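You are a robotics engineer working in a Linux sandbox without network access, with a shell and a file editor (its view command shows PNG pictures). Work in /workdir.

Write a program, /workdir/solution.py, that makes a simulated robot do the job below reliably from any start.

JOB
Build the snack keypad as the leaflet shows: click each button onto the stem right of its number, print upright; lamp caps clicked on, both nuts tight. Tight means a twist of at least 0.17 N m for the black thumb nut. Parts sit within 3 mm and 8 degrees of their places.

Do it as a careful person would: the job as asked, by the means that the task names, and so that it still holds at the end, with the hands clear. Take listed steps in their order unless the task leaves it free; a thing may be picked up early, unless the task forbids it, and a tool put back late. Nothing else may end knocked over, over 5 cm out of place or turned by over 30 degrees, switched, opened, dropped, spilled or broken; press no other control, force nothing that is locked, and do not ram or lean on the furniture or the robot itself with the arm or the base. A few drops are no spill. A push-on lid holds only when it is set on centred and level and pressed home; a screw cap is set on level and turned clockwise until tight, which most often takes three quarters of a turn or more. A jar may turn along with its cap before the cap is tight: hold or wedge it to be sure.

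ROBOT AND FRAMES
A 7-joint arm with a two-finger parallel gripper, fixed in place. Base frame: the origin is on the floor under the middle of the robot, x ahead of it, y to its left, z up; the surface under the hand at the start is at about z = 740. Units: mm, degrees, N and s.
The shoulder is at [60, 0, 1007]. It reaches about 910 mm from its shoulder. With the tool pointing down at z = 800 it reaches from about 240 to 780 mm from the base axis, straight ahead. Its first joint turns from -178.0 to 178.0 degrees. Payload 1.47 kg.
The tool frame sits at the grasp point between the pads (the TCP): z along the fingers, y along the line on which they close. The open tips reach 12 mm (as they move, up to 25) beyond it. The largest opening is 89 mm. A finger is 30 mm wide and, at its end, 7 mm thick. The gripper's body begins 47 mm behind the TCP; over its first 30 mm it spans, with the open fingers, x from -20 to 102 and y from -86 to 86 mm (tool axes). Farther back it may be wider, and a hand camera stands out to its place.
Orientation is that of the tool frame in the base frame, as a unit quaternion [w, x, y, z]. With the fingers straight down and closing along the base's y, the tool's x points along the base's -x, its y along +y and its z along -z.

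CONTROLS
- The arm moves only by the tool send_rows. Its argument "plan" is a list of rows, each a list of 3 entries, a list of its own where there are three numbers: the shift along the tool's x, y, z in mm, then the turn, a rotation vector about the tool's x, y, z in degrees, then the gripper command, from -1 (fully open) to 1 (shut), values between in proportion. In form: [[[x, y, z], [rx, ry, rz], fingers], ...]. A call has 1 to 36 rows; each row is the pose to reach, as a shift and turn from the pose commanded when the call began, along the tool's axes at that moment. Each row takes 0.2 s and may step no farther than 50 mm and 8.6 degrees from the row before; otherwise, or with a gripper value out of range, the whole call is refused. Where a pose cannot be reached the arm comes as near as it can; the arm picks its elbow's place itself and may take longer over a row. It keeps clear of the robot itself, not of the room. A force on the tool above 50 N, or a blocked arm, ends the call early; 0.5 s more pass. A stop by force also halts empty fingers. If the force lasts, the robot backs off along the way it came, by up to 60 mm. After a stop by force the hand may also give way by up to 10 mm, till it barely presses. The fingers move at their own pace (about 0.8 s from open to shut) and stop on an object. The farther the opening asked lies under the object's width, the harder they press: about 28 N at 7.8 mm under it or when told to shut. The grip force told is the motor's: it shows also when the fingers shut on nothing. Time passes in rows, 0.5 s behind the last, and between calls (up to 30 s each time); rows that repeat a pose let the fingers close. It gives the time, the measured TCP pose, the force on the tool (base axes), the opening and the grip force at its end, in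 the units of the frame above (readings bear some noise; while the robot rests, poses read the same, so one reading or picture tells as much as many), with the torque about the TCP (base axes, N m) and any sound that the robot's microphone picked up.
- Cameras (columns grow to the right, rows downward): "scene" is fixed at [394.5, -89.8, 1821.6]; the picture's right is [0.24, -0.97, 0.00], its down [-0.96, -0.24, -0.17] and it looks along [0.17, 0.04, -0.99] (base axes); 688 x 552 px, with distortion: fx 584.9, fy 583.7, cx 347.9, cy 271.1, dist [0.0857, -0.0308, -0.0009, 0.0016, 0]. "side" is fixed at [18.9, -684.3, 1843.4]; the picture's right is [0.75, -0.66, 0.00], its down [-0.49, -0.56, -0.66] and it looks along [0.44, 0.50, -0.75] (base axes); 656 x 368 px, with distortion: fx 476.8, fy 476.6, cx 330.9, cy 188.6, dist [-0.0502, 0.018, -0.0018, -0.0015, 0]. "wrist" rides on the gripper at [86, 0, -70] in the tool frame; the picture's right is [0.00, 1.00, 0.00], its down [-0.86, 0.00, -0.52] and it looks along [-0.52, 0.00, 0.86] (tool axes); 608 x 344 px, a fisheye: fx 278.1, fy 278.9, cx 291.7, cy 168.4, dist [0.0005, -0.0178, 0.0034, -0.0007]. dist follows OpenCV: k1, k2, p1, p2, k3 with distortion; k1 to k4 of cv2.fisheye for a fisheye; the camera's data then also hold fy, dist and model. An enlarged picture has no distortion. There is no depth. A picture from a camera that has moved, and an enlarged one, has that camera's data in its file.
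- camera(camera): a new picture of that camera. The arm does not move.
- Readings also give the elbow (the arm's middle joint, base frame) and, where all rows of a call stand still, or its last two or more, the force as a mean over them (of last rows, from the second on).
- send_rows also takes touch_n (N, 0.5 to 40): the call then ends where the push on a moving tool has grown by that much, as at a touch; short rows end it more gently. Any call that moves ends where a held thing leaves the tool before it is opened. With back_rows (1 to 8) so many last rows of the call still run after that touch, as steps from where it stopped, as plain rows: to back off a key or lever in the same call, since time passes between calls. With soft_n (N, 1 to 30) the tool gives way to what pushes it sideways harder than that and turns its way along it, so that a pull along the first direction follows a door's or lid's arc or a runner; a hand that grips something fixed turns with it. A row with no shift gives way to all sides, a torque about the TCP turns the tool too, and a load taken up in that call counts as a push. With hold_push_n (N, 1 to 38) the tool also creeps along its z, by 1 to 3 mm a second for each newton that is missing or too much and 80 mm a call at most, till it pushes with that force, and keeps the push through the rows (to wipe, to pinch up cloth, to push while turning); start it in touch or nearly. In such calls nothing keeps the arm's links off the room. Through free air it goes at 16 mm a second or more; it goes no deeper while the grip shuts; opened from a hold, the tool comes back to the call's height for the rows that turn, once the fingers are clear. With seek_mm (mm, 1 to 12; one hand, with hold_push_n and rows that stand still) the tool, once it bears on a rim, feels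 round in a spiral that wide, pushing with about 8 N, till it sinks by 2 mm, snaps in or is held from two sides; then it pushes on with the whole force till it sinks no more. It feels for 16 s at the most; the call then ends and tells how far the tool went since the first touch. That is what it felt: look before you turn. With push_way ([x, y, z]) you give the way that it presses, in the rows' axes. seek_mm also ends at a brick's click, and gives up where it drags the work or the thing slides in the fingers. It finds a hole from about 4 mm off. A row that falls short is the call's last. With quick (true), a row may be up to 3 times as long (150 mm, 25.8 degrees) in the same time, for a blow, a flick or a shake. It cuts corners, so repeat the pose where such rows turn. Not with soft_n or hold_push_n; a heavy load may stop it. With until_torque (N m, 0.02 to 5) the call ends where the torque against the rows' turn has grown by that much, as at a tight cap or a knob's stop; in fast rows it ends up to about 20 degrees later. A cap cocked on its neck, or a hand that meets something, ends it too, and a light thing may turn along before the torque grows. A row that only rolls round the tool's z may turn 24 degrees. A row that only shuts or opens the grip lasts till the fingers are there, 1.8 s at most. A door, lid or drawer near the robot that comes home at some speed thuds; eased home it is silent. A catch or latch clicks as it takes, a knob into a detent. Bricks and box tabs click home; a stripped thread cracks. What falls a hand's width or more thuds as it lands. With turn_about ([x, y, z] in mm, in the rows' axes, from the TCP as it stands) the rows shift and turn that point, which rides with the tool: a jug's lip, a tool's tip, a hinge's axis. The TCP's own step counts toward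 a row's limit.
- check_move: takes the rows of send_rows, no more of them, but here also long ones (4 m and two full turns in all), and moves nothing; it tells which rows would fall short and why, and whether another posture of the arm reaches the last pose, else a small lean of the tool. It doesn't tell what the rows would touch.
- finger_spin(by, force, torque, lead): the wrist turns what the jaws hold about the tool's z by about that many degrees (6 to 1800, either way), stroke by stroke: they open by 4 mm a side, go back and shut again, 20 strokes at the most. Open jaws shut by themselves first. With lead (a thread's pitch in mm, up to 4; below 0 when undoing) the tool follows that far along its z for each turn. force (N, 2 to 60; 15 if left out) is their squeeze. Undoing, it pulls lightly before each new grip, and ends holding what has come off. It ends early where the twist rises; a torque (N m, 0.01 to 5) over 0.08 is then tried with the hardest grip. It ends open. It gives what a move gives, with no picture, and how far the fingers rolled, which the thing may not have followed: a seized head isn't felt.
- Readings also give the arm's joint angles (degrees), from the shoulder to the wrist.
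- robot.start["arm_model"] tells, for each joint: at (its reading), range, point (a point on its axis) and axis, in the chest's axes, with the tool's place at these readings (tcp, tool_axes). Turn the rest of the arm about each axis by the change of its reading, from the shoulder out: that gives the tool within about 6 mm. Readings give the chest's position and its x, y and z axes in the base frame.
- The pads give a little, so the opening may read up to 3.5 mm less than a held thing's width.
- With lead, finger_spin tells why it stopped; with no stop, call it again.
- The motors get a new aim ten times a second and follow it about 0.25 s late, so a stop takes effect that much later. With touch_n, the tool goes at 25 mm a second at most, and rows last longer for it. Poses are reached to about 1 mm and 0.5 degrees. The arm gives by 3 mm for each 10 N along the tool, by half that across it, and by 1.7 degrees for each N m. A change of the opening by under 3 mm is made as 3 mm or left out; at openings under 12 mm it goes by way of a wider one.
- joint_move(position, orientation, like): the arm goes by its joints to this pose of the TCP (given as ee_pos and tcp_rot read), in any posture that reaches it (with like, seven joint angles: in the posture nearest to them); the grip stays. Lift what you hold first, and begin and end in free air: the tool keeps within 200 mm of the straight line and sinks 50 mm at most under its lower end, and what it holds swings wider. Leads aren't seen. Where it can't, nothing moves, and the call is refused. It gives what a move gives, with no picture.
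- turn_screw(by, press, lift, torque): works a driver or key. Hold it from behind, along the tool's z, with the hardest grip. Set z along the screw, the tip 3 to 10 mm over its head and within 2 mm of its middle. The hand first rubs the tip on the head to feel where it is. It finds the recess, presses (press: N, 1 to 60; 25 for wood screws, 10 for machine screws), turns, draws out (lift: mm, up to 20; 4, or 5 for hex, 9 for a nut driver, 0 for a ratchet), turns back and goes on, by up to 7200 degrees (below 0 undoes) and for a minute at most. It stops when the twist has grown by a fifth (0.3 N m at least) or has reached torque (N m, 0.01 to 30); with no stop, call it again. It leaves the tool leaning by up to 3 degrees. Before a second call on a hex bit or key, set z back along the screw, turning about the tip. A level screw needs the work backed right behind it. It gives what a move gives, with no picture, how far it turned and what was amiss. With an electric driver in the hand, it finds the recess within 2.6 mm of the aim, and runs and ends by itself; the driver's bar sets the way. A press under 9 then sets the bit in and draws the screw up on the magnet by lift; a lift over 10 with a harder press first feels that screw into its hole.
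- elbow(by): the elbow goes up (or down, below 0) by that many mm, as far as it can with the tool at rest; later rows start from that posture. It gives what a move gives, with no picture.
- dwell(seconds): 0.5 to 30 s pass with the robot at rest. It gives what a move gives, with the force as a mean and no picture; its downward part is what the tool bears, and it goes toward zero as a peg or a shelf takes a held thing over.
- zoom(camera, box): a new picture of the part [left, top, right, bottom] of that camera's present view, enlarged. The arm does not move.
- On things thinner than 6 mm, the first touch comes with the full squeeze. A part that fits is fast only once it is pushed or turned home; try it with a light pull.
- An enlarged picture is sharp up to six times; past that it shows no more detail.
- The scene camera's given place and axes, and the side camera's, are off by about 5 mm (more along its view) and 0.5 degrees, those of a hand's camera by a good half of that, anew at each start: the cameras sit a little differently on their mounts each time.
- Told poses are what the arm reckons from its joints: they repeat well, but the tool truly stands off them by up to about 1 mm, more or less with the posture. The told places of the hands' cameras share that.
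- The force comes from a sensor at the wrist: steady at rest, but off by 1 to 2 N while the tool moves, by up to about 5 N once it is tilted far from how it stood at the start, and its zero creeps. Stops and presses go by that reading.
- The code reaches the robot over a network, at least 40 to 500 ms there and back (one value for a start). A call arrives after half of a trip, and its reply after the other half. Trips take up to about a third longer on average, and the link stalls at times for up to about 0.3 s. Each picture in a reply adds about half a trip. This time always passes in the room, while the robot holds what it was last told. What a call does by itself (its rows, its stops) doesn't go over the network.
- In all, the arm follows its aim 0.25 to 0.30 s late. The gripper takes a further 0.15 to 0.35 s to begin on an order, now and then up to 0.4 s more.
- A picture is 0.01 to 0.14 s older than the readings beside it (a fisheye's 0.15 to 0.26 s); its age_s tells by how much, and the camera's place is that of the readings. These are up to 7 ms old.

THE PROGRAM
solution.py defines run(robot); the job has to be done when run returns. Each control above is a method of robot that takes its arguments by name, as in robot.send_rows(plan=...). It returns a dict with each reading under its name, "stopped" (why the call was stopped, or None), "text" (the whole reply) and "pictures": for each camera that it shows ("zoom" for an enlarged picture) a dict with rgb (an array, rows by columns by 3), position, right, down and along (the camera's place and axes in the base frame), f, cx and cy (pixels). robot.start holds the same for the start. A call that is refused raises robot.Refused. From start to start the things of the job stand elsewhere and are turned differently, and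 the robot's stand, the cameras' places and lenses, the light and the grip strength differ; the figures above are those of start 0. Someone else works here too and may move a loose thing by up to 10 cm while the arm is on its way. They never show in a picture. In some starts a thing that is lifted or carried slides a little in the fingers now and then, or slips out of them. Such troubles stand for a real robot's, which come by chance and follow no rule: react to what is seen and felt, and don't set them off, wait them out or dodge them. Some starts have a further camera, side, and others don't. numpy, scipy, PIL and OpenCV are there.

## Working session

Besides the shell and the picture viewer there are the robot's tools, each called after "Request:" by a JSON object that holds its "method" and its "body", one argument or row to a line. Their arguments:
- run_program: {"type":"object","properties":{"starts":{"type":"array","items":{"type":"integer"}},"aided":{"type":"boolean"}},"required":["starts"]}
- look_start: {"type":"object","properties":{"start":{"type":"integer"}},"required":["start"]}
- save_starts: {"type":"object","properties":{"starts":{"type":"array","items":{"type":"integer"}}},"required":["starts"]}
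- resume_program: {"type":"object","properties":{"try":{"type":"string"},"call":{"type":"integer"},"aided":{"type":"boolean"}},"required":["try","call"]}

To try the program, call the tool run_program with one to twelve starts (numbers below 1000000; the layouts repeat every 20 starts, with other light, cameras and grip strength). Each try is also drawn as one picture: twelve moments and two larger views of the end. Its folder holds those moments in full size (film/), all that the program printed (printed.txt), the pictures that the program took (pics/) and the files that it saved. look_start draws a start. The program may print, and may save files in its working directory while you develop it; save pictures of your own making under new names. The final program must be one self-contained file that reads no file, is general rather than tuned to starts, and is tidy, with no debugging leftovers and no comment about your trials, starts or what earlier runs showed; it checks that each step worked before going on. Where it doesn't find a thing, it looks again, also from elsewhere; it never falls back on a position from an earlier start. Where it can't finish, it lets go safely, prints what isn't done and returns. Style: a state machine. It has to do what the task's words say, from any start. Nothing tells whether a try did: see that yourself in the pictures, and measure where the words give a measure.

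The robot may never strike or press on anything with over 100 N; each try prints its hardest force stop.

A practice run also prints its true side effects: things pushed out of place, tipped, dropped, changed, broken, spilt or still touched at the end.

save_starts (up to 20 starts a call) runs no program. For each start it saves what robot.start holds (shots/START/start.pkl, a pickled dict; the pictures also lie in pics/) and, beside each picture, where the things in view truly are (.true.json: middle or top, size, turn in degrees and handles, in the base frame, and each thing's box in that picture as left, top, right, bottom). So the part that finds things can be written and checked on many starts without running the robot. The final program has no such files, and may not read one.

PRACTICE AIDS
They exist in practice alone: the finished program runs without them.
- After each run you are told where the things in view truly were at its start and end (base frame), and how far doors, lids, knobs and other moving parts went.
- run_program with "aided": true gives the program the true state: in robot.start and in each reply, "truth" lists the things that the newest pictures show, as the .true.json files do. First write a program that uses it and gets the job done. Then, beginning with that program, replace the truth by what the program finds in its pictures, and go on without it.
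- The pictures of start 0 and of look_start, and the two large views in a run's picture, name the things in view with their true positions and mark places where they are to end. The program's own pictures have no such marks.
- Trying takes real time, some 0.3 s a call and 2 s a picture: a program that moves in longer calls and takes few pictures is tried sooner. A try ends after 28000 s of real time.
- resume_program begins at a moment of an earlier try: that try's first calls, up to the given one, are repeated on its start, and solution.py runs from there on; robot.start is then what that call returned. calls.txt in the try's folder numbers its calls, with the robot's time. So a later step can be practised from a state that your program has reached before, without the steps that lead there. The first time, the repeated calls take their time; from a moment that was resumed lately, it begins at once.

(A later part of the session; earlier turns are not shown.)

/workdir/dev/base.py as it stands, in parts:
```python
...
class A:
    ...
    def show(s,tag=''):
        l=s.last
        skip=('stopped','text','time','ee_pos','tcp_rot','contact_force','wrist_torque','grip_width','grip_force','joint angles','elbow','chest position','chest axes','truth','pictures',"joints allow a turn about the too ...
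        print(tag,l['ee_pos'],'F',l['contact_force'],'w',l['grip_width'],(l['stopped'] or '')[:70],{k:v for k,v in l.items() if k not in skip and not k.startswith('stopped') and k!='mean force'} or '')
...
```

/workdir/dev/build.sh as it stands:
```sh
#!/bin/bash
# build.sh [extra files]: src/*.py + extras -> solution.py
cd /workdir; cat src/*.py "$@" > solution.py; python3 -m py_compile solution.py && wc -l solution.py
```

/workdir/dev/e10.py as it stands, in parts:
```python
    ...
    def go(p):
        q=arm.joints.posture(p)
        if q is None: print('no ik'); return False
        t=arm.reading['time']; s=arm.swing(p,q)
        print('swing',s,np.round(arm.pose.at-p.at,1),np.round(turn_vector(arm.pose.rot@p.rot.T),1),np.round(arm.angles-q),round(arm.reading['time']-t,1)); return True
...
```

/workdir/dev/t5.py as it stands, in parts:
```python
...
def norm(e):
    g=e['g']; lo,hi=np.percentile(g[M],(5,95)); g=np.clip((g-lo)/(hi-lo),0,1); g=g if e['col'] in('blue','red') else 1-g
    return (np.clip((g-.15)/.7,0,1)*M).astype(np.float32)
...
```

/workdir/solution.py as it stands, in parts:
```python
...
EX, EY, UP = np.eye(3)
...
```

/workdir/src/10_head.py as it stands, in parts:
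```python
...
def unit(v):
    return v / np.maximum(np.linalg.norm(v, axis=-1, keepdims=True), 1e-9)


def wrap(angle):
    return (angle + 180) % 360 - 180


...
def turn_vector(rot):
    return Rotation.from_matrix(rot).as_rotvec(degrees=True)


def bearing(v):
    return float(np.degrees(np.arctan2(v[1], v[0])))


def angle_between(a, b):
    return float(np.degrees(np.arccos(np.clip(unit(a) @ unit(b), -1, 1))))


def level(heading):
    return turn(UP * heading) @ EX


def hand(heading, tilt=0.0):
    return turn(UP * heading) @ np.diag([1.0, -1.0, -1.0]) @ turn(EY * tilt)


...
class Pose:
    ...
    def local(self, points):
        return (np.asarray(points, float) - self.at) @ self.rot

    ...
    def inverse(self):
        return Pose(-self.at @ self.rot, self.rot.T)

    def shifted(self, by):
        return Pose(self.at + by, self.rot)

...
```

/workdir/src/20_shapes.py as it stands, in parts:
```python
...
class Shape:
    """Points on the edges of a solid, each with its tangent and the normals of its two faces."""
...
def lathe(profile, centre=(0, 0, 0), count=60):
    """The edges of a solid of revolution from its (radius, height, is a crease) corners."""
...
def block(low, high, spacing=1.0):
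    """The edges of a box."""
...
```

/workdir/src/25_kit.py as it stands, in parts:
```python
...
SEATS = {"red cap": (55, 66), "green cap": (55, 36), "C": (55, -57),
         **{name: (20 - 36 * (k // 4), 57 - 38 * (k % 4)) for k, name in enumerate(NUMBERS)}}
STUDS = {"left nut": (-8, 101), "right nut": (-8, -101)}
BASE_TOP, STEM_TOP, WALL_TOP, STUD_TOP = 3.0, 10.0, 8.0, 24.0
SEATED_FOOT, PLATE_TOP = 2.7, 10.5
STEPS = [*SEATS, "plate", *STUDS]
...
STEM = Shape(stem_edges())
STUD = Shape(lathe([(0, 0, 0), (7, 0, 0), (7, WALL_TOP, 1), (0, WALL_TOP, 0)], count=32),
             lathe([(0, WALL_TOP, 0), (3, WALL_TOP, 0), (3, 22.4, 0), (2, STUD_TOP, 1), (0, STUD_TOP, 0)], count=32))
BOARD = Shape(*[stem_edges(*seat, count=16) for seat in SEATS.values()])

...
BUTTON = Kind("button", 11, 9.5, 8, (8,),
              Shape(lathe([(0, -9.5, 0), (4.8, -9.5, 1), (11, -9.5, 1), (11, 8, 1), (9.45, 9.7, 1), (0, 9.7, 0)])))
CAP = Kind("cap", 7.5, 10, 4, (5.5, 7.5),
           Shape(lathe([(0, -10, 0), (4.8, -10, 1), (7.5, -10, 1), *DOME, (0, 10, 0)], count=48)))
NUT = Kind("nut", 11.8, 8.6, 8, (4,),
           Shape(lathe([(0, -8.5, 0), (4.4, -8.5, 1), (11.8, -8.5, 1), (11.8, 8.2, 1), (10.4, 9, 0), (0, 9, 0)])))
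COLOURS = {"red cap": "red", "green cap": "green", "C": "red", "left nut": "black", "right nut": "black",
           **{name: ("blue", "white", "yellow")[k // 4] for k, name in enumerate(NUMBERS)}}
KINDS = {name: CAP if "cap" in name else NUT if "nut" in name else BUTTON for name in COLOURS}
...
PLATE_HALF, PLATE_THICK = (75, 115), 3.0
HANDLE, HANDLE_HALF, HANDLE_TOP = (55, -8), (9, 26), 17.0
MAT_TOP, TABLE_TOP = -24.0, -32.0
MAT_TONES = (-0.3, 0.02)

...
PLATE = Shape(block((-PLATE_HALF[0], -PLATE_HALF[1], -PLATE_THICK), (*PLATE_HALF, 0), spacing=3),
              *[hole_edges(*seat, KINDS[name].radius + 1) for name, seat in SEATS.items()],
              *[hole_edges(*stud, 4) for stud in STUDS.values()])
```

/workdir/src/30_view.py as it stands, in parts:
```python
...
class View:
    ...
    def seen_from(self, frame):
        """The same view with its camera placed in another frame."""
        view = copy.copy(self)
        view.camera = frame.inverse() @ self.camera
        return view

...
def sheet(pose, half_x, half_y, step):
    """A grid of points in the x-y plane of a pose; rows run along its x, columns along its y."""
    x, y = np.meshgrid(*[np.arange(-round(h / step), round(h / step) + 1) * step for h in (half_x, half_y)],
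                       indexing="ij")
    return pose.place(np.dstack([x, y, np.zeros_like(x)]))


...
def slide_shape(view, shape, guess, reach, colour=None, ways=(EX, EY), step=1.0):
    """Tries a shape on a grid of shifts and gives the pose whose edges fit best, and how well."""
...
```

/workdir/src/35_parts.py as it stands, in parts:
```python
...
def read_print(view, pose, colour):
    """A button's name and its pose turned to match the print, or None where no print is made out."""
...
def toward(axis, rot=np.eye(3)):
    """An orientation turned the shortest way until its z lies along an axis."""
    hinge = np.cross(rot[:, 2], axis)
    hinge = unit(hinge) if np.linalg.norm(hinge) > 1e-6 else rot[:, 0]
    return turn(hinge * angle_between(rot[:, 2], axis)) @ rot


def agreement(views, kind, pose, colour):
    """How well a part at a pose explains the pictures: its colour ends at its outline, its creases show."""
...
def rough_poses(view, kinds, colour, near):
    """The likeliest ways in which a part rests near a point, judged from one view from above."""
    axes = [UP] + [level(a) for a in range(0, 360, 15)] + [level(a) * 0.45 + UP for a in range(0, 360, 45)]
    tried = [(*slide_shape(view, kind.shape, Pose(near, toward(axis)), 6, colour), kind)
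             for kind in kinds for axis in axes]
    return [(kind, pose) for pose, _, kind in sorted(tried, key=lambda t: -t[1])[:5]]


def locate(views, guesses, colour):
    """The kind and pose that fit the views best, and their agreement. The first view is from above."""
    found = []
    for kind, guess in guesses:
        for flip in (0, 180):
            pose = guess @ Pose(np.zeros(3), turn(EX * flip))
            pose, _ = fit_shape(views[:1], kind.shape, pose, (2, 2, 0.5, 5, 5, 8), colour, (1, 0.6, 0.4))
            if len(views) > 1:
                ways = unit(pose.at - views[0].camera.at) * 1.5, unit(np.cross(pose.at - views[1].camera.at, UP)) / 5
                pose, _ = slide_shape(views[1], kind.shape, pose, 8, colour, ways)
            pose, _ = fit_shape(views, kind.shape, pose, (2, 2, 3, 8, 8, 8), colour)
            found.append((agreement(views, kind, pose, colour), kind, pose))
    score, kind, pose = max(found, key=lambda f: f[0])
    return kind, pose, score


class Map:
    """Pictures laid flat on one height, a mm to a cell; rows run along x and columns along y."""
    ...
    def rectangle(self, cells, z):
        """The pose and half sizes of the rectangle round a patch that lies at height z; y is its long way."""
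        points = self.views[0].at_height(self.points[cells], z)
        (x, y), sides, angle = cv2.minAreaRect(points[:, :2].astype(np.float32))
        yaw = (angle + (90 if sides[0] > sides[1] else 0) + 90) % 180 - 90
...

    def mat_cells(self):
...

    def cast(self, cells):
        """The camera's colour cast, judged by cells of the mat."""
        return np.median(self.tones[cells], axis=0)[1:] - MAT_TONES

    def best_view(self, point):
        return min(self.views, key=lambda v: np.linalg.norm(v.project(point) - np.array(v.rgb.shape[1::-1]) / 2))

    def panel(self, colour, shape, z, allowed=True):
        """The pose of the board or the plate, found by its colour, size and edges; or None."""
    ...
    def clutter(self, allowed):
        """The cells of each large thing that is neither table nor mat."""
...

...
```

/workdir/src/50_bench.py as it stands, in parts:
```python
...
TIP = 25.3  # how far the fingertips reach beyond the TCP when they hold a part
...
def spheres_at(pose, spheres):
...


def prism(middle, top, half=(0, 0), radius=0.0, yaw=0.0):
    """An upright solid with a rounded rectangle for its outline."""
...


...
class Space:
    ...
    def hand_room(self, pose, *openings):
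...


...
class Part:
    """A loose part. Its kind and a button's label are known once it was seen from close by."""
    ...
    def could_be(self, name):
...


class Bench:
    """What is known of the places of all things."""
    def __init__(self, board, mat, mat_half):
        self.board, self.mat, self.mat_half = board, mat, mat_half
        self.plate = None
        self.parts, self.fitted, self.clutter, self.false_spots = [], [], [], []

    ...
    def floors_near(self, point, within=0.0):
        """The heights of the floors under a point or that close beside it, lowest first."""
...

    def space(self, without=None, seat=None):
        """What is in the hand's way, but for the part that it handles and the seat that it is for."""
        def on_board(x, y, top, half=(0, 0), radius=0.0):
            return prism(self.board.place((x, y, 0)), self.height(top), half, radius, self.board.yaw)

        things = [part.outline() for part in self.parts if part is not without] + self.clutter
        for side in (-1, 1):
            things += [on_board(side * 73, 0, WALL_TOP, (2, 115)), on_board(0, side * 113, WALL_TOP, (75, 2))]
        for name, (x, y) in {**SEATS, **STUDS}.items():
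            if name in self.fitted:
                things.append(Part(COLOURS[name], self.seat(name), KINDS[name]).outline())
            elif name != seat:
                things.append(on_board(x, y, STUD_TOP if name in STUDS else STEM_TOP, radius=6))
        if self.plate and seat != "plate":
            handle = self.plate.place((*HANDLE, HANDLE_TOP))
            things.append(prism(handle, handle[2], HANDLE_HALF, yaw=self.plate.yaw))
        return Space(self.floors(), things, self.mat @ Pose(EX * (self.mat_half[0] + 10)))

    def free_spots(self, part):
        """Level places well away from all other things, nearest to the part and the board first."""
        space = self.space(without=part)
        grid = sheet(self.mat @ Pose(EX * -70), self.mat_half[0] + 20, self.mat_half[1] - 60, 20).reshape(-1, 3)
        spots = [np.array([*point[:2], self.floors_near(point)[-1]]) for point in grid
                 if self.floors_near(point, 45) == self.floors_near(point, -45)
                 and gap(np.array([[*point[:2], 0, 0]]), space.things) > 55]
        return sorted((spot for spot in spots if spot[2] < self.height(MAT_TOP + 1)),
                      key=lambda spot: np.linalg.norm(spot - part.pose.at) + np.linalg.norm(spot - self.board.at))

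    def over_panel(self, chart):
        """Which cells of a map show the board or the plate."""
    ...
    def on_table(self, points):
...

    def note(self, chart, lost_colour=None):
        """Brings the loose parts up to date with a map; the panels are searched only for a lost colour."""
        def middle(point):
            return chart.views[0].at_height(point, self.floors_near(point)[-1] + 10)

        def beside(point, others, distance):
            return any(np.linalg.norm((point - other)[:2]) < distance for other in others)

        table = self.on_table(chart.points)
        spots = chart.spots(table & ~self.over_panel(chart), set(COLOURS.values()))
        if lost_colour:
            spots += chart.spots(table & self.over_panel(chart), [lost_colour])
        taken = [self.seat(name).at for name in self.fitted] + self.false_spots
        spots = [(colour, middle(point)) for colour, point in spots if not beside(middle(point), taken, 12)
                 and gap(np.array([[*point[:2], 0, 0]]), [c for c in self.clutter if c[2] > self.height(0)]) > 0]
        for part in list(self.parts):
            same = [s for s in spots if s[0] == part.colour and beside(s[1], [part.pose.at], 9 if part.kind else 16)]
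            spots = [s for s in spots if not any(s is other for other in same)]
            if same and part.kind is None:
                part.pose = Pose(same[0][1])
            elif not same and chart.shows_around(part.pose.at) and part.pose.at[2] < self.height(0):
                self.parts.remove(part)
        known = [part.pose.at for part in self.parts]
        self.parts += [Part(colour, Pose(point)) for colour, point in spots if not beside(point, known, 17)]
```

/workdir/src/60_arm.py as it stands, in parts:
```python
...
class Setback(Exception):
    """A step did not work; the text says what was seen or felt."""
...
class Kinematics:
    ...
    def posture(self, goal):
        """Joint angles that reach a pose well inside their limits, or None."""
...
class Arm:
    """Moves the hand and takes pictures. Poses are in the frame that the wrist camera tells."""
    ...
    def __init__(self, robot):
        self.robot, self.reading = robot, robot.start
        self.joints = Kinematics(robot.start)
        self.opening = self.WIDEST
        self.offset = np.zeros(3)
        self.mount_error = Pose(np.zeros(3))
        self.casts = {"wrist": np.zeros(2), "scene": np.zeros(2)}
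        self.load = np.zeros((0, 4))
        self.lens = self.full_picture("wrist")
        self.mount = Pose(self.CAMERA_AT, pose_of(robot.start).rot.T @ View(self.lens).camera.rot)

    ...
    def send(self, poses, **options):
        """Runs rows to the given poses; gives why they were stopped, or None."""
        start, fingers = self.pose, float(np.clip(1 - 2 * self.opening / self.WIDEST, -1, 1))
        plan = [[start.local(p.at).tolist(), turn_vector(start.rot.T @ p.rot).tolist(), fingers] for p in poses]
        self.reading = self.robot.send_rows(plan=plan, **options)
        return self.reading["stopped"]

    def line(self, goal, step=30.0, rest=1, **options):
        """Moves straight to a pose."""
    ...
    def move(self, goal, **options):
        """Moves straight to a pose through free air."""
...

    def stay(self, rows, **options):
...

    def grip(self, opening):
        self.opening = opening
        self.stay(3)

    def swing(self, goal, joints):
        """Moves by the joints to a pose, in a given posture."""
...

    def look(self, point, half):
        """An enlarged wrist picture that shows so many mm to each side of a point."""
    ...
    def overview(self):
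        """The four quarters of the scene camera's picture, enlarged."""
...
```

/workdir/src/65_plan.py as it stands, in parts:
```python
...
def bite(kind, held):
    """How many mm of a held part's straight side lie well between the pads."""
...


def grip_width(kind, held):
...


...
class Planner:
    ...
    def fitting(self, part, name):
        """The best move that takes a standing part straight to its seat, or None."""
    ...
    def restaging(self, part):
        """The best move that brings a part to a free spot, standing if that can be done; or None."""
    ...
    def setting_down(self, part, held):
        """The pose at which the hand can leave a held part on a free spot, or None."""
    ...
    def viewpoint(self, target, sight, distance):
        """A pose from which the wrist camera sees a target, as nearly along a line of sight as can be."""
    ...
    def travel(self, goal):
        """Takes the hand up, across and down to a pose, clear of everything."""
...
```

```bash
cd /workdir; python3 - <<'E'
p='src/35_parts.py'; s=open(p).read()
a=s.index("    def cast(self, cells):"); b=s.index("    def best_view")
s=s[:a]+'''    def balance(self, cells):
        """Takes out the camera's colour cast, judged by cells of the mat, and gives it."""
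        cast = np.median(self.tones[cells], axis=0)[1:] - MAT_TONES
        for tones in (self.tones, *[view.tones for view in self.views]):
            tones[..., 1:] -= cast
        return cast

'''+s[b:]
s=s.replace('''        for flip in (0, 180):
''','''        for flip in (0, 180):
''')
open(p,'w').write(s)
p='src/25_kit.py'; s=open(p).read()
a=s.index("STUD = Shape("); b=s.index("BOARD = Shape")
s=s[:a]+'''STUD = Shape(lathe([(3, PLATE_TOP + 1, 0), (3, 22.4, 0), (2, STUD_TOP, 1), (0, STUD_TOP, 0)], count=32))
'''+s[b:]
s=s.replace("MAT_TOP, TABLE_TOP = -24.0, -32.0\n","RAIL_TOP, MAT_TOP, TABLE_TOP = -10.0, -24.0, -32.0\nTABLE_HEIGHT = 740.0\n")
open(p,'w').write(s)
p='src/50_bench.py'; s=open(p).read()
s=s.replace("self.parts, self.fitted, self.clutter, self.false_spots = [], [], [], []","self.parts, self.fitted, self.clutter, self.rails, self.false_spots = [], [], [], [], []")
s=s.replace("if part is not without] + self.clutter","if part is not without] + self.clutter + self.rails")
s=s.replace("[c for c in self.clutter if c[2] > self.height(0)]","self.clutter")
s=s.replace('''    def free_spots(self''','''    def settled(self, kind, pose):
        """A measured pose made exact, where the part stands or lies on a floor."""
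        for axis, limit in ((UP, 12), (-UP, 12), (level(bearing(pose.axis)), 5)):
            for floor in self.floors_near(pose.at, 5):
                z = floor + kind.height(axis)
                if angle_between(axis, pose.axis) < limit and abs(z - pose.at[2]) < 3:
                    return Pose(np.array([*pose.at[:2], z]), toward(axis, pose.rot))
        return pose

    def free_spots(self''')
s+='''
    def note_large_things(self, chart):
        """Finds the plate, while it is loose, and anything else that is big, in a map of the whole table."""
        if "plate" not in self.fitted:
            height = self.height(RAIL_TOP + PLATE_THICK)
            self.plate = chart.panel("white", PLATE, height, self.on_table(chart.points)) or self.plate
        near_mat = np.all(abs(self.mat.local(chart.points)[..., :2]) < self.mat_half + [0, 250], axis=-1)
        boxes = [chart.rectangle(cells, self.height(MAT_TOP))
                 for cells in chart.clutter(near_mat & ~self.over_panel(chart))]
        self.clutter = [prism(pose.at, self.height(TABLE_TOP + 70), half, 5, pose.yaw) for pose, half in boxes]

    def note_mat_edge(self, views):
        edges = Shape(block((*-self.mat_half, TABLE_TOP - MAT_TOP), (*self.mat_half, 0), spacing=1.5))
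        self.mat, _ = fit_shape(views, edges, self.mat, (3, 3, 0.01, 0.01, 0.01, 0.01), reaches=(2, 1, 0.5))
'''
open(p,'w').write(s)
p='src/60_arm.py'; s=open(p).read()
s=s.replace('''        self.load = np.zeros((0, 4))
''','''        self.load = np.zeros((0, 4))
        self.heard = ""
''')
s=s.replace('''        return self.reading["stopped"]

    def line''','''        self.heard += str(self.reading.get("heard", ""))
        return self.reading["stopped"]

    def line''')
s=s.replace('''    def grip(self, opening):''','''    def lift(self, by, **options):
        self.move(self.pose.shifted(UP * by), **options)

    def grip(self, opening):''')
open(p,'w').write(s)
E
cat > src/80_job.py <<'E'


# ---------------------------------------------------------------- the job

ON_FLOOR = (1.5, 1.5, 0.01, 0.01, 0.01, 3)
GOOD_MATCH = 0.4
TIGHT = 0.22


class Job:
    """The state machine: each state does one step, checks it and gives the next state."""

    def __init__(self, robot):
        self.robot, self.arm = robot, Arm(robot)
        self.bench = self.planner = self.scene_views = None
        self.scene_error = Pose(np.zeros(3))
        self.side = 1 if self.arm.pose.at[1] < 0 else -1
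        self.part = self.move = self.held = None
        self.setbacks = self.searches = self.restagings = 0

    @property
    def left_to_do(self):
        return STEPS[len(self.bench.fitted):] if self.bench else STEPS

    @property
    def name(self):
        return self.left_to_do[0]

    def run(self):
        state = self.find_board
        while state:
            try:
                state = state()
            except (Setback, self.robot.Refused) as trouble:
                print(f"{self.name}: {trouble}")
                self.setbacks += 1
                state = self.recover if self.setbacks <= 10 else self.give_up

    # ---- helpers

    def park(self):
        """Swings the arm aside, out of the scene camera's way, to the other side each time."""
        self.side = -self.side
        goal = Pose(self.arm.joints.shoulder + level(70 * self.side) * 450 + UP * 40, hand(70 * self.side))
        if self.planner:
            self.planner.travel(goal)
        else:
            self.arm.swing(goal, self.arm.joints.posture(goal))

    def scene_map(self, views):
        for view in views:
            view.camera = self.scene_error @ view.camera
        return Map(views, (600, 0, TABLE_HEIGHT + 18), 400, 750)

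    def go_look(self, point, sight, distance):
        self.planner.travel(self.planner.viewpoint(point, sight, distance))

    def glance(self, point, half=100, lost_colour=None):
        """Notes the loose parts round a point in a wide wrist picture."""
        middle = (*point[:2], self.bench.height(MAT_TOP + 10))
        self.bench.note(Map([self.arm.look(point, half)], middle, half * 1.3, half * 1.3), lost_colour)

    def take(self, pose, grasp, width, load):
        """Goes down from the hover, closes the fingers on a thing and lifts it."""
        if self.arm.line(grasp, step=5, touch_n=4):
            raise Setback("the fingers met something on the way down")
        self.arm.grip(0)
        if abs(self.arm.width - width) > 2:
            raise Setback(f"the fingers closed to {self.arm.width} mm instead of {width} mm")
        self.held = self.arm.pose.inverse() @ pose
        self.held.at[1] = (grasp.inverse() @ pose).at[1]
        self.arm.load = spheres_at(self.held, load)

    def check_hold(self):
        if self.arm.width < 10:
            raise Setback("it slipped out of the fingers")

    def let_go(self, slack):
        """Eases off, opens the fingers a little and rises."""
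        push = self.arm.reading["contact_force"][2]
        if push > 5:
            self.arm.line(self.arm.pose.shifted(UP * 0.5), rest=2)
        self.arm.grip(min(self.arm.width + slack, Arm.WIDEST))
        self.held, self.arm.load = None, np.zeros((0, 4))
        self.arm.lift(HOVER, step=10, rest=3)

    def come_down(self, goal):
        """Goes down to a pose in stages, as each one takes out some of the error of the last."""
        for rise in (7, 3, 0):
            if self.arm.line(goal.shifted(UP * rise), step=5, touch_n=4):
                raise Setback("it met something on the way down")
        self.check_hold()

    # ---- states: finding the way about

    def find_board(self):
        self.park()
        chart = self.scene_map(self.arm.overview())
        cells = chart.mat_cells()
        if cells is None:
            raise Setback("the mat is not seen")
        self.arm.casts["scene"] += chart.balance(cells)
        board = chart.panel("green", BOARD, TABLE_HEIGHT - TABLE_TOP)
        if board is None:
            raise Setback("the board is not seen")
        self.bench = Bench(board, *chart.rectangle(cells, board.at[2] + MAT_TOP))
        self.planner, self.scene_views = Planner(self.arm, self.bench), chart.views
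        return self.calibrate

    def calibrate(self):
        arm, bench, views = self.arm, self.bench, []
        for heading, tilt, aside in ((90, 0, 0), (0, 0, 70), (0, 20, 0), (0, 45, 0), (0, 0, -70), (-90, 0, 0)):
            rot = hand(bench.board.yaw + heading, tilt)
            self.planner.travel(Pose(bench.board.place(EY * aside) - rot @ (Arm.CAMERA_AT + [-75, 0, 195]), rot))
            views.append(arm.look(bench.board.at, 105))
        arm_error, board, miss = calibrate(views, bench.board)
        if miss > 1:
            raise Setback("the views of the board do not agree")
        arm.mount_error, self.scene_error = arm_error, board @ bench.board.inverse()
        bench.board, bench.mat = board, self.scene_error @ bench.mat
        chart = Map(views, board.at + UP * MAT_TOP, 130, 200)
        arm.casts["wrist"] += chart.balance(chart.covered & ~bench.over_panel(chart))
        chart = self.scene_map(self.scene_views)
        bench.note_large_things(chart)
        bench.note(chart)
        self.scene_views = None
        return self.next_step

    def next_step(self):
        if not self.left_to_do:
            return self.finish
        return self.find_plate if self.name == "plate" else self.choose_part

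    def search(self):
        """Looks over the whole table again: from above, and every third time with the wrist camera."""
        self.searches += 1
        if self.searches > 8:
            print(f"{self.name}: it is nowhere to be seen")
            return self.give_up
        bench, colour = self.bench, COLOURS.get(self.name)
        if self.searches % 3:
            self.park()
            chart = self.scene_map(self.arm.overview())
            bench.note_large_things(chart)
            bench.note(chart, colour)
        else:
            bench.false_spots = []
            for x, y in itertools.product((60, -140, -300), (360, 120, -120, -360)):
                place = bench.mat.place((x, y if x != -140 else -y, 0))
                self.go_look(place, -UP, 290)
                self.glance(place, 170, colour)
        return self.next_step

    # ---- states: caps, buttons and nuts

    def choose_part(self):
        def order(part):
            known = part.kind is not None and (part.kind is not BUTTON or part.label is not None)
            return not known, part.kind is not None, np.linalg.norm(part.pose.at - self.arm.pose.at)

        self.part = min((part for part in self.bench.parts if part.could_be(self.name)), key=order, default=None)
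        if self.part is None:
            return self.search
        return self.plan if self.part.kind else self.examine

    def examine(self):
        """Measures a part from above and from the side, and reads its print."""
        part, bench, arm = self.part, self.bench, self.arm
        self.go_look(part.pose.at, -UP, 175)
        self.glance(part.pose.at, lost_colour=part.colour if part.pose.at[2] > bench.height(0) else None)
        if part not in bench.parts:
            return self.choose_part
        views = [arm.look(part.pose.at, 26)]
        kinds = list(dict.fromkeys(KINDS[name] for name in COLOURS if COLOURS[name] == part.colour))
        guesses = rough_poses(views[0], kinds, part.colour, part.pose.at)
        pose, out = guesses[0][1], pose_out(arm, part.pose.at)
        for side in (pose.axis, -pose.axis) if pose.lean > 45 else (out,):
            self.go_look(pose.at, -unit(level(bearing(side)) + UP * 1.1), 160)
            views.append(arm.look(pose.at, 26))
        kind, pose, match = locate(views, guesses, part.colour)
        if match < GOOD_MATCH:
            bench.parts.remove(part)
            bench.false_spots.append(part.pose.at)
            return self.choose_part
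        if bench.floors_near(pose.at, 30)[:2] != bench.floors_near(pose.at, -30)[:2]:
            bench.note_mat_edge(views)
        part.kind, part.pose = kind, fit_shape(views, kind.shape, bench.settled(kind, pose), ON_FLOOR, None, [0.3])[0]
        if kind is BUTTON:
            facing = min(views, key=lambda view: angle_between(view.camera.at - pose.at, pose.axis))
            part.label, part.pose = read_print(facing, part.pose, part.colour) or (None, part.pose)
        return self.choose_part

    def plan(self):
        """Chooses how to take the part; where there is no room, it deals with a neighbour first."""
        part = self.part
        ready = part.kind is not BUTTON or part.label == self.name
        self.move = ready and self.planner.fitting(part, self.name)
        if self.move:
            return self.pick
        near = sorted((other for other in self.bench.parts if np.linalg.norm(other.pose.at - part.pose.at) < 50),
                      key=lambda other: np.linalg.norm(other.pose.at - part.pose.at))
        self.restagings += 1
        for self.part in near if self.restagings < 12 else ():
            if self.part.kind is None:
                return self.examine
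            self.move = self.planner.restaging(self.part)
            if self.move:
                return self.pick
        part.kind = part.label = None
        raise Setback("there is no way to take it")

    def pick(self):
        part, arm = self.part, self.arm
        held = self.move.pick.inverse() @ part.pose
        width = grip_width(part.kind, held)
        arm.grip(width + PICK_SLACK)
        self.planner.travel(self.move.pick.shifted(UP * HOVER))
        self.glance(part.pose.at, 70)
        view = arm.look(part.pose.at, 26)
        seen, _ = fit_shape([view], part.kind.shape, part.pose, ON_FLOOR, part.colour)
        if (part not in self.bench.parts or np.linalg.norm(seen.at - part.pose.at) > 2.5
                or agreement([view], part.kind, seen, part.colour) < GOOD_MATCH):
            part.kind = part.label = None
            raise Setback("a part is no longer where it was")
        part.pose, grasp = seen, seen @ held.inverse()
        if self.bench.space(part).hand_room(grasp, width + PICK_SLACK) < 0.3:
            return self.choose_part
        self.take(seen, grasp, width, np.array([[0, 0, 0, 14.0]]))
        self.bench.parts.remove(part)
        arm.lift(HOVER, step=10)
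        self.check_hold()
        return self.align if self.move.fits else self.set_down

    def set_down(self):
        """Leaves the held part on a free spot."""
        part, arm = self.part, self.arm
        for _ in range(3):
            release = self.planner.setting_down(part, self.held)
            if release is None:
                break
            self.planner.travel(release.shifted(UP * HOVER))
            self.check_hold()
            place = release.place(self.held.at)
            self.glance(place, 70)
            if self.bench.space().hand_room(release, arm.width + PICK_SLACK) > 5:
                if not arm.line(release.shifted(UP * 3), step=5, touch_n=4):
                    arm.line(release.shifted(-UP * 3), step=1.5, touch_n=1.5)
                self.check_hold()
                self.let_go(PICK_SLACK)
                self.bench.parts.append(Part(part.colour, Pose(place)))
                return self.choose_part
        raise Setback("there is no free spot to set it down")

    def align(self):
        """Measures the held part and its stem or stud in one picture, and works out where the hand must go."""
        arm, part, name = self.arm, self.part, self.name
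        self.planner.travel(self.move.release.shifted(UP * HOVER))
        self.check_hold()
        seat = self.bench.seat(name)
        view = arm.look(arm.pose.place(self.held.at + UP * 8), 30)
        held = measure_hold(view.seen_from(arm.pose), part, self.held)
        if held is None:
            return self.set_down
        self.held = held
        post = self.bench.board @ Pose(np.array([*{**SEATS, **STUDS}[name], 0.0]))
        found, _ = fit_shape([view], STUD if name in STUDS else STEM, post, (0.7, 0.7, 0.01, 0.01, 0.01, 0.01),
                             reaches=(0.8, 0.5, 0.3, 0.2))
        rot = seat.rot if part.kind is BUTTON else toward(UP, arm.pose.rot @ held.rot)
        release = self.move.release = Pose(seat.at + found.at - post.at, rot) @ held.inverse()
        if (release.lean < 172 or bite(part.kind, held) < 3
                or self.bench.space(seat=name).hand_room(release, arm.width + RELEASE_SLACK) < 0.2):
            return self.set_down
        return self.screw if part.kind is NUT else self.click

    def find_post(self, height, depth):
        """Lowers the held part over its stem or stud, whose top is so far over the seat, and lets it centre."""
        arm, release = self.arm, self.move.release
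        self.come_down(release.shifted(UP * (height + 2)))
        arm.line(release.shifted(-UP * 2), step=2, touch_n=2)
        for _ in range(2):
            arm.stay(10, hold_push_n=4, soft_n=1)
            self.check_hold()
            if arm.pose.at[2] - release.at[2] < height - depth:
                return
        raise Setback("it did not go onto its post")

    def click(self):
        self.arm.heard = ""
        self.find_post(STEM_TOP - SEATED_FOOT, 3.5)
        for force in (16, 24):
            if not self.arm.heard:
                self.arm.stay(8, hold_push_n=force)
        if not self.arm.heard:
            raise Setback("it did not click")
        self.let_go(RELEASE_SLACK)
        return self.verify

    def screw(self):
        arm = self.arm
        self.find_post(STUD_TOP - PLATE_TOP, 2.5)
        self.held, arm.load = None, np.zeros((0, 4))
        for _ in range(8):
            arm.reading = self.robot.finger_spin(by=900, force=20, torque=TIGHT, lead=1.0)
            arm.opening = arm.width
            if arm.reading["stopped"] and "twist" in arm.reading["stopped"]:
                break
        arm.lift(HOVER, step=10, rest=3)
        return self.verify

    def verify(self):
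        """Checks in a picture that the part sits on its seat, with its print upright."""
        part, seat = self.part, self.bench.seat(self.name)
        view = self.arm.look(seat.at, 26)
        seen, _ = fit_shape([view], part.kind.shape, seat, (0.3, 0.3, 2, 1, 1, 0.01), part.colour)
        reading = read_print(view, seen, part.colour) if part.kind is BUTTON else None
        self.report = seat.local(seen.at), agreement([view], part.kind, seen, part.colour), reading and (reading[0], wrap(reading[1].yaw - seat.yaw))
        return self.step_done

    def step_done(self):
        self.bench.fitted.append(self.name)
        self.part = None
        self.setbacks = self.searches = self.restagings = 0
        return self.next_step

    # ---- states: the plate

    def find_plate(self):
        bench, arm = self.bench, self.arm
        if bench.plate is None:
            return self.search
        self.go_look(bench.plate.at, -UP, 260)
        views = [arm.look(bench.plate.at, 170)]
        plate = Map(views, bench.plate.at, 200, 200).panel("white", PLATE, bench.plate.at[2])
        if plate is None:
            return self.search
        self.go_look(plate.at, unit(plate.rot[:, 0] * 0.7 - UP), 230)
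        views.append(arm.look(plate.at, 125))
        bench.plate, match = fit_shape(views, PLATE, plate, (2, 2, 4, 3, 3, 2))
        return self.lift_plate

    def lift_plate(self):
        bench, arm = self.bench, self.arm
        rot = hand(0, 20)
        hold = Pose(np.array([*HANDLE, 6.5]) - rot @ [-3, 0, TIP], rot)
        arm.grip(2 * HANDLE_HALF[1] + 12)
        self.planner.travel((bench.plate @ hold).shifted(UP * HOVER))
        seen, match = fit_shape(self.plate_views(bench.plate), PLATE, bench.plate, ON_FLOOR)
        if match < 0.3 or np.linalg.norm(seen.at - bench.plate.at) > 2.5:
            raise Setback("it is no longer where it was")
        outline = sheet(Pose(-UP), *PLATE_HALF, 19).reshape(-1, 3)
        self.take(seen, seen @ hold, 2 * HANDLE_HALF[1], np.column_stack([outline, np.full(len(outline), 2)]))
        bench.rails, bench.plate = [prism(seen.at, bench.height(RAIL_TOP), PLATE_HALF, yaw=seen.yaw)], None
        arm.lift(HOVER + 20, step=6)
        self.check_hold()
        return self.lay_plate

    def plate_views(self, plate):
        return [self.arm.look(plate.place((10, y, 0)), 65) for y in (60, -60)]

    def lay_plate(self):
        bench, arm, seat = self.bench, self.arm, self.bench.seat("plate")
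        self.planner.travel((seat @ self.held.inverse()).shifted(UP * 30))
        self.check_hold()
        views = [view.seen_from(arm.pose) for view in self.plate_views(arm.pose @ self.held)]
        self.held, match = fit_shape(views, PLATE, self.held, (2, 1, 2, 1, 3, 1), reaches=(3, 2, 1, 0.6, 0.4, 0.25))
        release = seat @ self.held.inverse()
        self.come_down(release.shifted(UP * (STUD_TOP - PLATE_TOP + PLATE_THICK + 2)))
        arm.line(release.shifted(-UP * 3), step=2, touch_n=3)
        if arm.pose.at[2] - release.at[2] > 2:
            arm.stay(20, hold_push_n=3, soft_n=1, push_way=arm.pose.rot.T @ -UP)
        if arm.pose.at[2] - release.at[2] > 2:
            raise Setback("it did not go down over the buttons")
        self.let_go(4)
        return self.verify_plate

    def verify_plate(self):
        bench, seat = self.bench, self.bench.seat("plate")
        bench.plate, match = fit_shape(self.plate_views(seat), PLATE, seat, (1, 1, 3, 2, 2, 1))
        self.report = seat.local(bench.plate.at), match, bench.plate.lean
        return self.step_done

    # ---- states: trouble and the end

    def recover(self):
        """Gets the hand clear and takes the step up again from what is then seen."""
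        arm = self.arm
        if self.bench is None:
            return self.find_board
        if self.scene_views:
            return self.calibrate
        if self.held is not None and arm.width > 10:
            arm.line(arm.pose.shifted(UP * 25), step=10)
            if self.name == "plate":
                return self.lay_plate
            return self.align if self.move.fits and self.setbacks % 2 else self.set_down
        dropped = self.held is not None
        self.let_go(6)
        if self.part in self.bench.parts:
            self.part.kind = self.part.label = None
        return self.search if dropped else self.next_step

    def give_up(self):
        """Sets down what the hand holds, opens it and says what is left."""
        print("Not done:", ", ".join(self.left_to_do))
        return None

    def finish(self):
        self.arm.lift(60)
        print("The keypad is built.")
        return None


def pose_out(arm, point):
    out = (point - arm.joints.shoulder) * [1, 1, 0]
    return out if np.linalg.norm(out) < 600 else -out


def measure_hold(view, part, expected):
    """The pose of a held part, from a view placed in the tool's frame; None if it is not made out."""
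    kind, colour = part.kind, part.colour
    held, _ = slide_shape(view, kind.shape, expected, 3, colour, (EX, UP))
    held = max((fit_shape([view], kind.shape, guess, (1, 0.3, 0.5, 0.3, 3, 0.3), colour)[0] for guess in (expected, held)),
               key=lambda pose: agreement([view], kind, pose, colour))
    if agreement([view], kind, held, colour) < 0.25:
        return None
    if angle_between(held.axis, -UP) < 2.5:
        held = Pose(held.at, toward(-UP, held.rot))
    if kind is BUTTON:
        label, held = read_print(view, held, colour) or (None, None)
        return held if label == part.label else None
    return held


def run(robot):
    Job(robot).run()
E
cat > dev/debug.py <<'E'


# ---- development logging (not part of the final program)
import pickle, time, traceback
np.set_printoptions(precision=2, suppress=True, linewidth=200)
LOG = []
STOP_AFTER = None
def P(p):
    return None if p is None else f"{np.round(p.at,1)} lean{p.lean:.1f} yaw{p.yaw:.0f} ax{bearing(p.axis):.0f}"
def _spy(name, show):
    f = globals()[name]
    def g(*a, **k):
        r = f(*a, **k); show(a, r); return r
    globals()[name] = g
def _pack(v):
    return dict(png=cv2.imencode('.jpg', v.rgb, [cv2.IMWRITE_JPEG_QUALITY, 96])[1], at=v.camera.at, rot=v.camera.rot, f=v.focal, mid=v.middle, cast=JOB.arm.casts['wrist'].copy())
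def _log(tag, views, **k):
    LOG.append(dict(tag=tag, step=JOB.name, views=[_pack(v) for v in views], **k))
def _pp(p): return None if p is None else (p.at, p.rot)
def _loc(a, r):
    print('   locate', a[2], r[0].name, P(r[1]), f'match {r[2]:.2f}', len(a[0]))
    _log('locate', a[0], colour=a[2], kind=r[0].name, pose=_pp(r[1]), match=r[2], guesses=[(k.name, _pp(p)) for k, p in a[1]])
_spy('locate', _loc)
_spy('read_print', lambda a, r: print('   print', r and (r[0], round(r[1].yaw, 1))))
_spy('calibrate', lambda a, r: print('   calib', r[0].at, turn_vector(r[0].rot), P(r[1]), round(r[2], 2)))
def _mh(a, r):
    print('   hold', P(a[2]), '->', P(r), r and round(agreement([a[0]], a[1].kind, r, a[1].colour), 2))
    _log('hold', [a[0]], colour=a[1].colour, kind=a[1].kind.name, pose=_pp(r), guess=_pp(a[2]))
_spy('measure_hold', _mh)
_fit = fit_shape
def fit_shape(views, shape, guess, spread, colour=None, reaches=(1.5, 1, 0.6, 0.4, 0.25, 0.2)):
    r = _fit(views, shape, guess, spread, colour, reaches)
    import sys
    who = sys._getframe(1).f_code.co_name
    if who in ('pick', 'align', 'verify', 'find_plate', 'lift_plate', 'lay_plate', 'verify_plate', 'note_mat_edge', 'tighten'):
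        kind = next((k for k in (BUTTON, CAP, NUT) if k.shape is shape), None)
        sname = kind.name if kind else next((n for n in ('STEM', 'STUD', 'PLATE') if globals()[n] is shape), 'mat')
        print('   fit', who, sname, r[0].at - guess.at, turn_vector(r[0].rot @ guess.rot.T), f'score {r[1]:.2f}', kind and f'agree {agreement(views, kind, r[0], colour):.2f}')
        _log(who, views, kind=sname, colour=colour, pose=_pp(r[0]), guess=_pp(guess))
    return r
class Spy:
    def __init__(s, r): s.r = r; s.n = 0
    def __getattr__(s, k):
        v = getattr(s.r, k)
        if k in ('start', 'Refused') or not callable(v): return v
        def f(**a):
            s.n += 1; r = v(**a)
            opts = {q: w for q, w in a.items() if q not in ('plan', 'position', 'orientation', 'like', 'box', 'camera')}
            if k != 'zoom' and (r.get('stopped') or r.get('heard') or set(opts) - {'touch_n'}):
                print('    ', s.n, k, opts, r['ee_pos'], 'F', r['contact_force'], 'T', r['wrist_torque'], 'w', r['grip_width'], (r['stopped'] or '')[:90], r.get('heard', ''), r.get('fingers rolled', ''))
            return r
        return f
def _state(name):
    f = getattr(Job, name)
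    def g(self):
        t = time.process_time(); n = self.robot.n
        print(f'{name} [{self.left_to_do[:1]}] call {n} t={self.arm.reading["time"]:.0f}')
        r = f(self)
        if name == 'plan' and self.move: print('   move', self.part.colour, 'fits' if self.move.fits else 'restage', P(self.move.pick), '->', P(self.move.release), f'cpu {time.process_time()-t:.1f}')
        if name in ('calibrate', 'search'): print('   parts', [(p.colour, *np.round(p.pose.at[:2]).astype(int).tolist()) for p in self.bench.parts], 'plate', P(self.bench.plate), 'clutter', np.round(self.bench.clutter).tolist(), self.arm.casts)
        if name == 'align': print('   release', P(self.move.release), 'offset', self.arm.offset)
        if name.startswith('verify'): print('   REPORT', getattr(self, 'report', None))
        if name == 'step_done' and STOP_AFTER and self.bench.fitted[-1] == STOP_AFTER: return None
        return r
    setattr(Job, name, g)
for _n in 'find_board calibrate search examine plan pick set_down align click screw tighten verify step_done find_plate lift_plate lay_plate verify_plate recover give_up finish press straighten'.split():
    if hasattr(Job, _n): _state(_n)
def run(robot):
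    global JOB
    JOB = Job(Spy(robot))
    try: JOB.run()
    except Exception: traceback.print_exc(file=__import__('sys').stdout)
    pickle.dump(LOG, open('log.pkl', 'wb'))
    print('END', JOB.left_to_do, 'calls', JOB.robot.n, 'cpu', round(time.process_time()), 't', JOB.arm.reading['time'])
E
echo 'STOP_AFTER="2"' > dev/stop.py; bash dev/build.sh dev/debug.py dev/stop.py
```

```text
1637 solution.py
```

Request:
{"method": "run_program", "body": {
  "starts": [7]
}}

```text
start 7: the program ran to its end; ended at 777 s after 557 calls; force stops 0; side effects: panel lamp green is still touched; picture: runs/014_start7/film.png
truly, at the start (base frame, mm): face plate middle [655.0, 215.0, 772.0], turned -90.0 degrees; number button middle [648.0, -302.0, 757.0], turned 131.0 degrees; number button middle [632.0, -473.0, 757.0], turned 48.0 degrees; number button middle [454.0, -292.0, 751.0], turned 72.0 degrees; number button middle [358.0, -363.0, 749.0], turned -119.0 degrees; number button middle [519.0, -351.0, 757.0], turned -99.0 degrees; number button middle [577.0, -245.0, 757.0], turned -75.0 degrees; number button middle [576.0, -346.0, 757.0], turned -99.0 degrees; number button middle [611.0, -423.0, 757.0], turned -64.0 degrees; number button middle [449.0, -206.0, 751.0], turned -91.0 degrees; number button middle [630.0, -351.0, 757.0], turned -93.0 degrees; number button middle [578.0, -299.0, 757.0], turned -75.0 degrees; number button middle [684.0, -216.0, 757.0], turned -18.0 degrees; cancel button middle [490.0, 106.0, 757.0], turned -68.0 degrees; red lamp cap middle [488.0, 49.0, 755.0], turned 9.0 degrees; green lamp cap middle [441.0, 209.0, 747.0], turned 166.0 degrees
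truly, at the end (base frame, mm): face plate middle [655.0, 215.0, 772.0], turned -90.0 degrees; number button middle [648.0, -302.0, 757.0], turned 131.0 degrees; number button middle [632.0, -473.0, 757.0], turned 48.0 degrees; number button middle [454.0, -292.0, 751.0], turned 72.0 degrees; number button middle [358.0, -363.0, 749.0], turned -119.0 degrees; number button middle [519.0, -351.0, 757.0], turned -99.0 degrees; number button middle [577.0, -245.0, 757.0], turned -75.0 degrees; number button middle [576.0, -346.0, 757.0], turned -99.0 degrees; number button middle [611.0, -423.0, 757.0], turned -64.0 degrees; number button middle [449.0, -206.0, 751.0], turned -91.0 degrees; number button middle [630.0, -351.0, 757.0], turned -93.0 degrees; number button middle [578.0, -299.0, 757.0], turned -75.0 degrees; number button middle [684.0, -216.0, 757.0], turned -18.0 degrees; cancel button middle [490.0, 106.0, 757.0], turned -68.0 degrees; red lamp cap middle [665.0, -4.0, 784.0], turned -82.0 degrees; green lamp cap middle [442.0, 208.0, 1073.0], turned 67.0 degrees
was asked; the commanded pos  
     516 send_rows {'hold_push_n': 4, 'soft_n': 1} [666.2, -2.8, 809.6] F [-0.9, -0.8, 4.5] T [0.07, -0.04, 0.0] w 14.9   
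     517 send_rows {'hold_push_n': 16} [665.8, -2.9, 808.1] F [-7.9, -0.3, 15.6] T [0.0, 0.12, -0.01] w 14.9  snap 
verify [['red cap']] call 520 t=735
   fit verify cap [-0.03 -0.19 -0.85] [-0.02  0.13  0.  ] score 0.87 agree 0.74
   REPORT (array([-0.03, -0.19, -0.85]), 0.7444010782010343, None)
step_done [['red cap']] call 521 t=735
examine [['green cap']] call 521 t=735
   locate green cap [442.2 209.5 748.4] lean90.1 yaw76 ax166 match 0.73 3
plan [['green cap']] call 528 t=745
   move green restage [434.5 211.4 769.7] lean172.0 yaw166 ax-14 -> [413.4 203.4 767.9] lean118.0 yaw-42 ax-42 cpu 0.5
pick [['green cap']] call 528 t=745
   fit pick cap [-1.3   0.26 -0.  ] [0.  0.  0.1] score 0.52 agree 0.71
set_down [['green cap']] call 535 t=758
green cap: it found no way there; nothing moved
recover [['green cap']] call 537 t=759
set_down [['green cap']] call 538 t=761
green cap: it found no way there; nothing moved
recover [['green cap']] call 539 t=761
set_down [['green cap']] call 540 t=762
green cap: it found no way there; nothing moved
recover [['green cap']] call 541 t=762
set_down [['green cap']] call 542 t=764
green cap: it found no way there; nothing moved
recover [['green cap']] call 543 t=764
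set_down [['green cap']] call 544 t=766
green cap: it found no way there; nothing moved
recover [['green cap']] call 545 t=766
set_down [['green cap']] call 546 t=768
green cap: it found no way there; nothing moved
recover [['green cap']] call 547 t=768
set_down [['green cap']] call 548 t=770
green cap: it found no way there; nothing moved
recover [['green cap']] call 549 t=770
set_down [['green cap']] call 550 t=772
green cap: it found no way there; nothing moved
recover [['green cap']] call 551 t=772
set_down [['green cap']] call 552 t=773
green cap: it found no way there; nothing moved
recover [['green cap']] call 553 t=773
set_down [['green cap']] call 554 t=775
green cap: it found no way there; nothing moved
recover [['green cap']] call 555 t=775
set_down [['green cap']] call 556 t=777
green cap: it found no way there; nothing moved
give_up [['green cap']] call 557 t=777
Not done: green cap, C, 1, 2, 3, 4, 5, 6, 7, 8, 9, 10, 11, 12, plate, left nut, right nut
END ['green cap', 'C', '1', '2', '3', '4', '5', '6', '7', '8', '9', '10', '11', '12', 'plate', 'left nut', 'right nut'] calls 557 cpu 59 t 777.0
```

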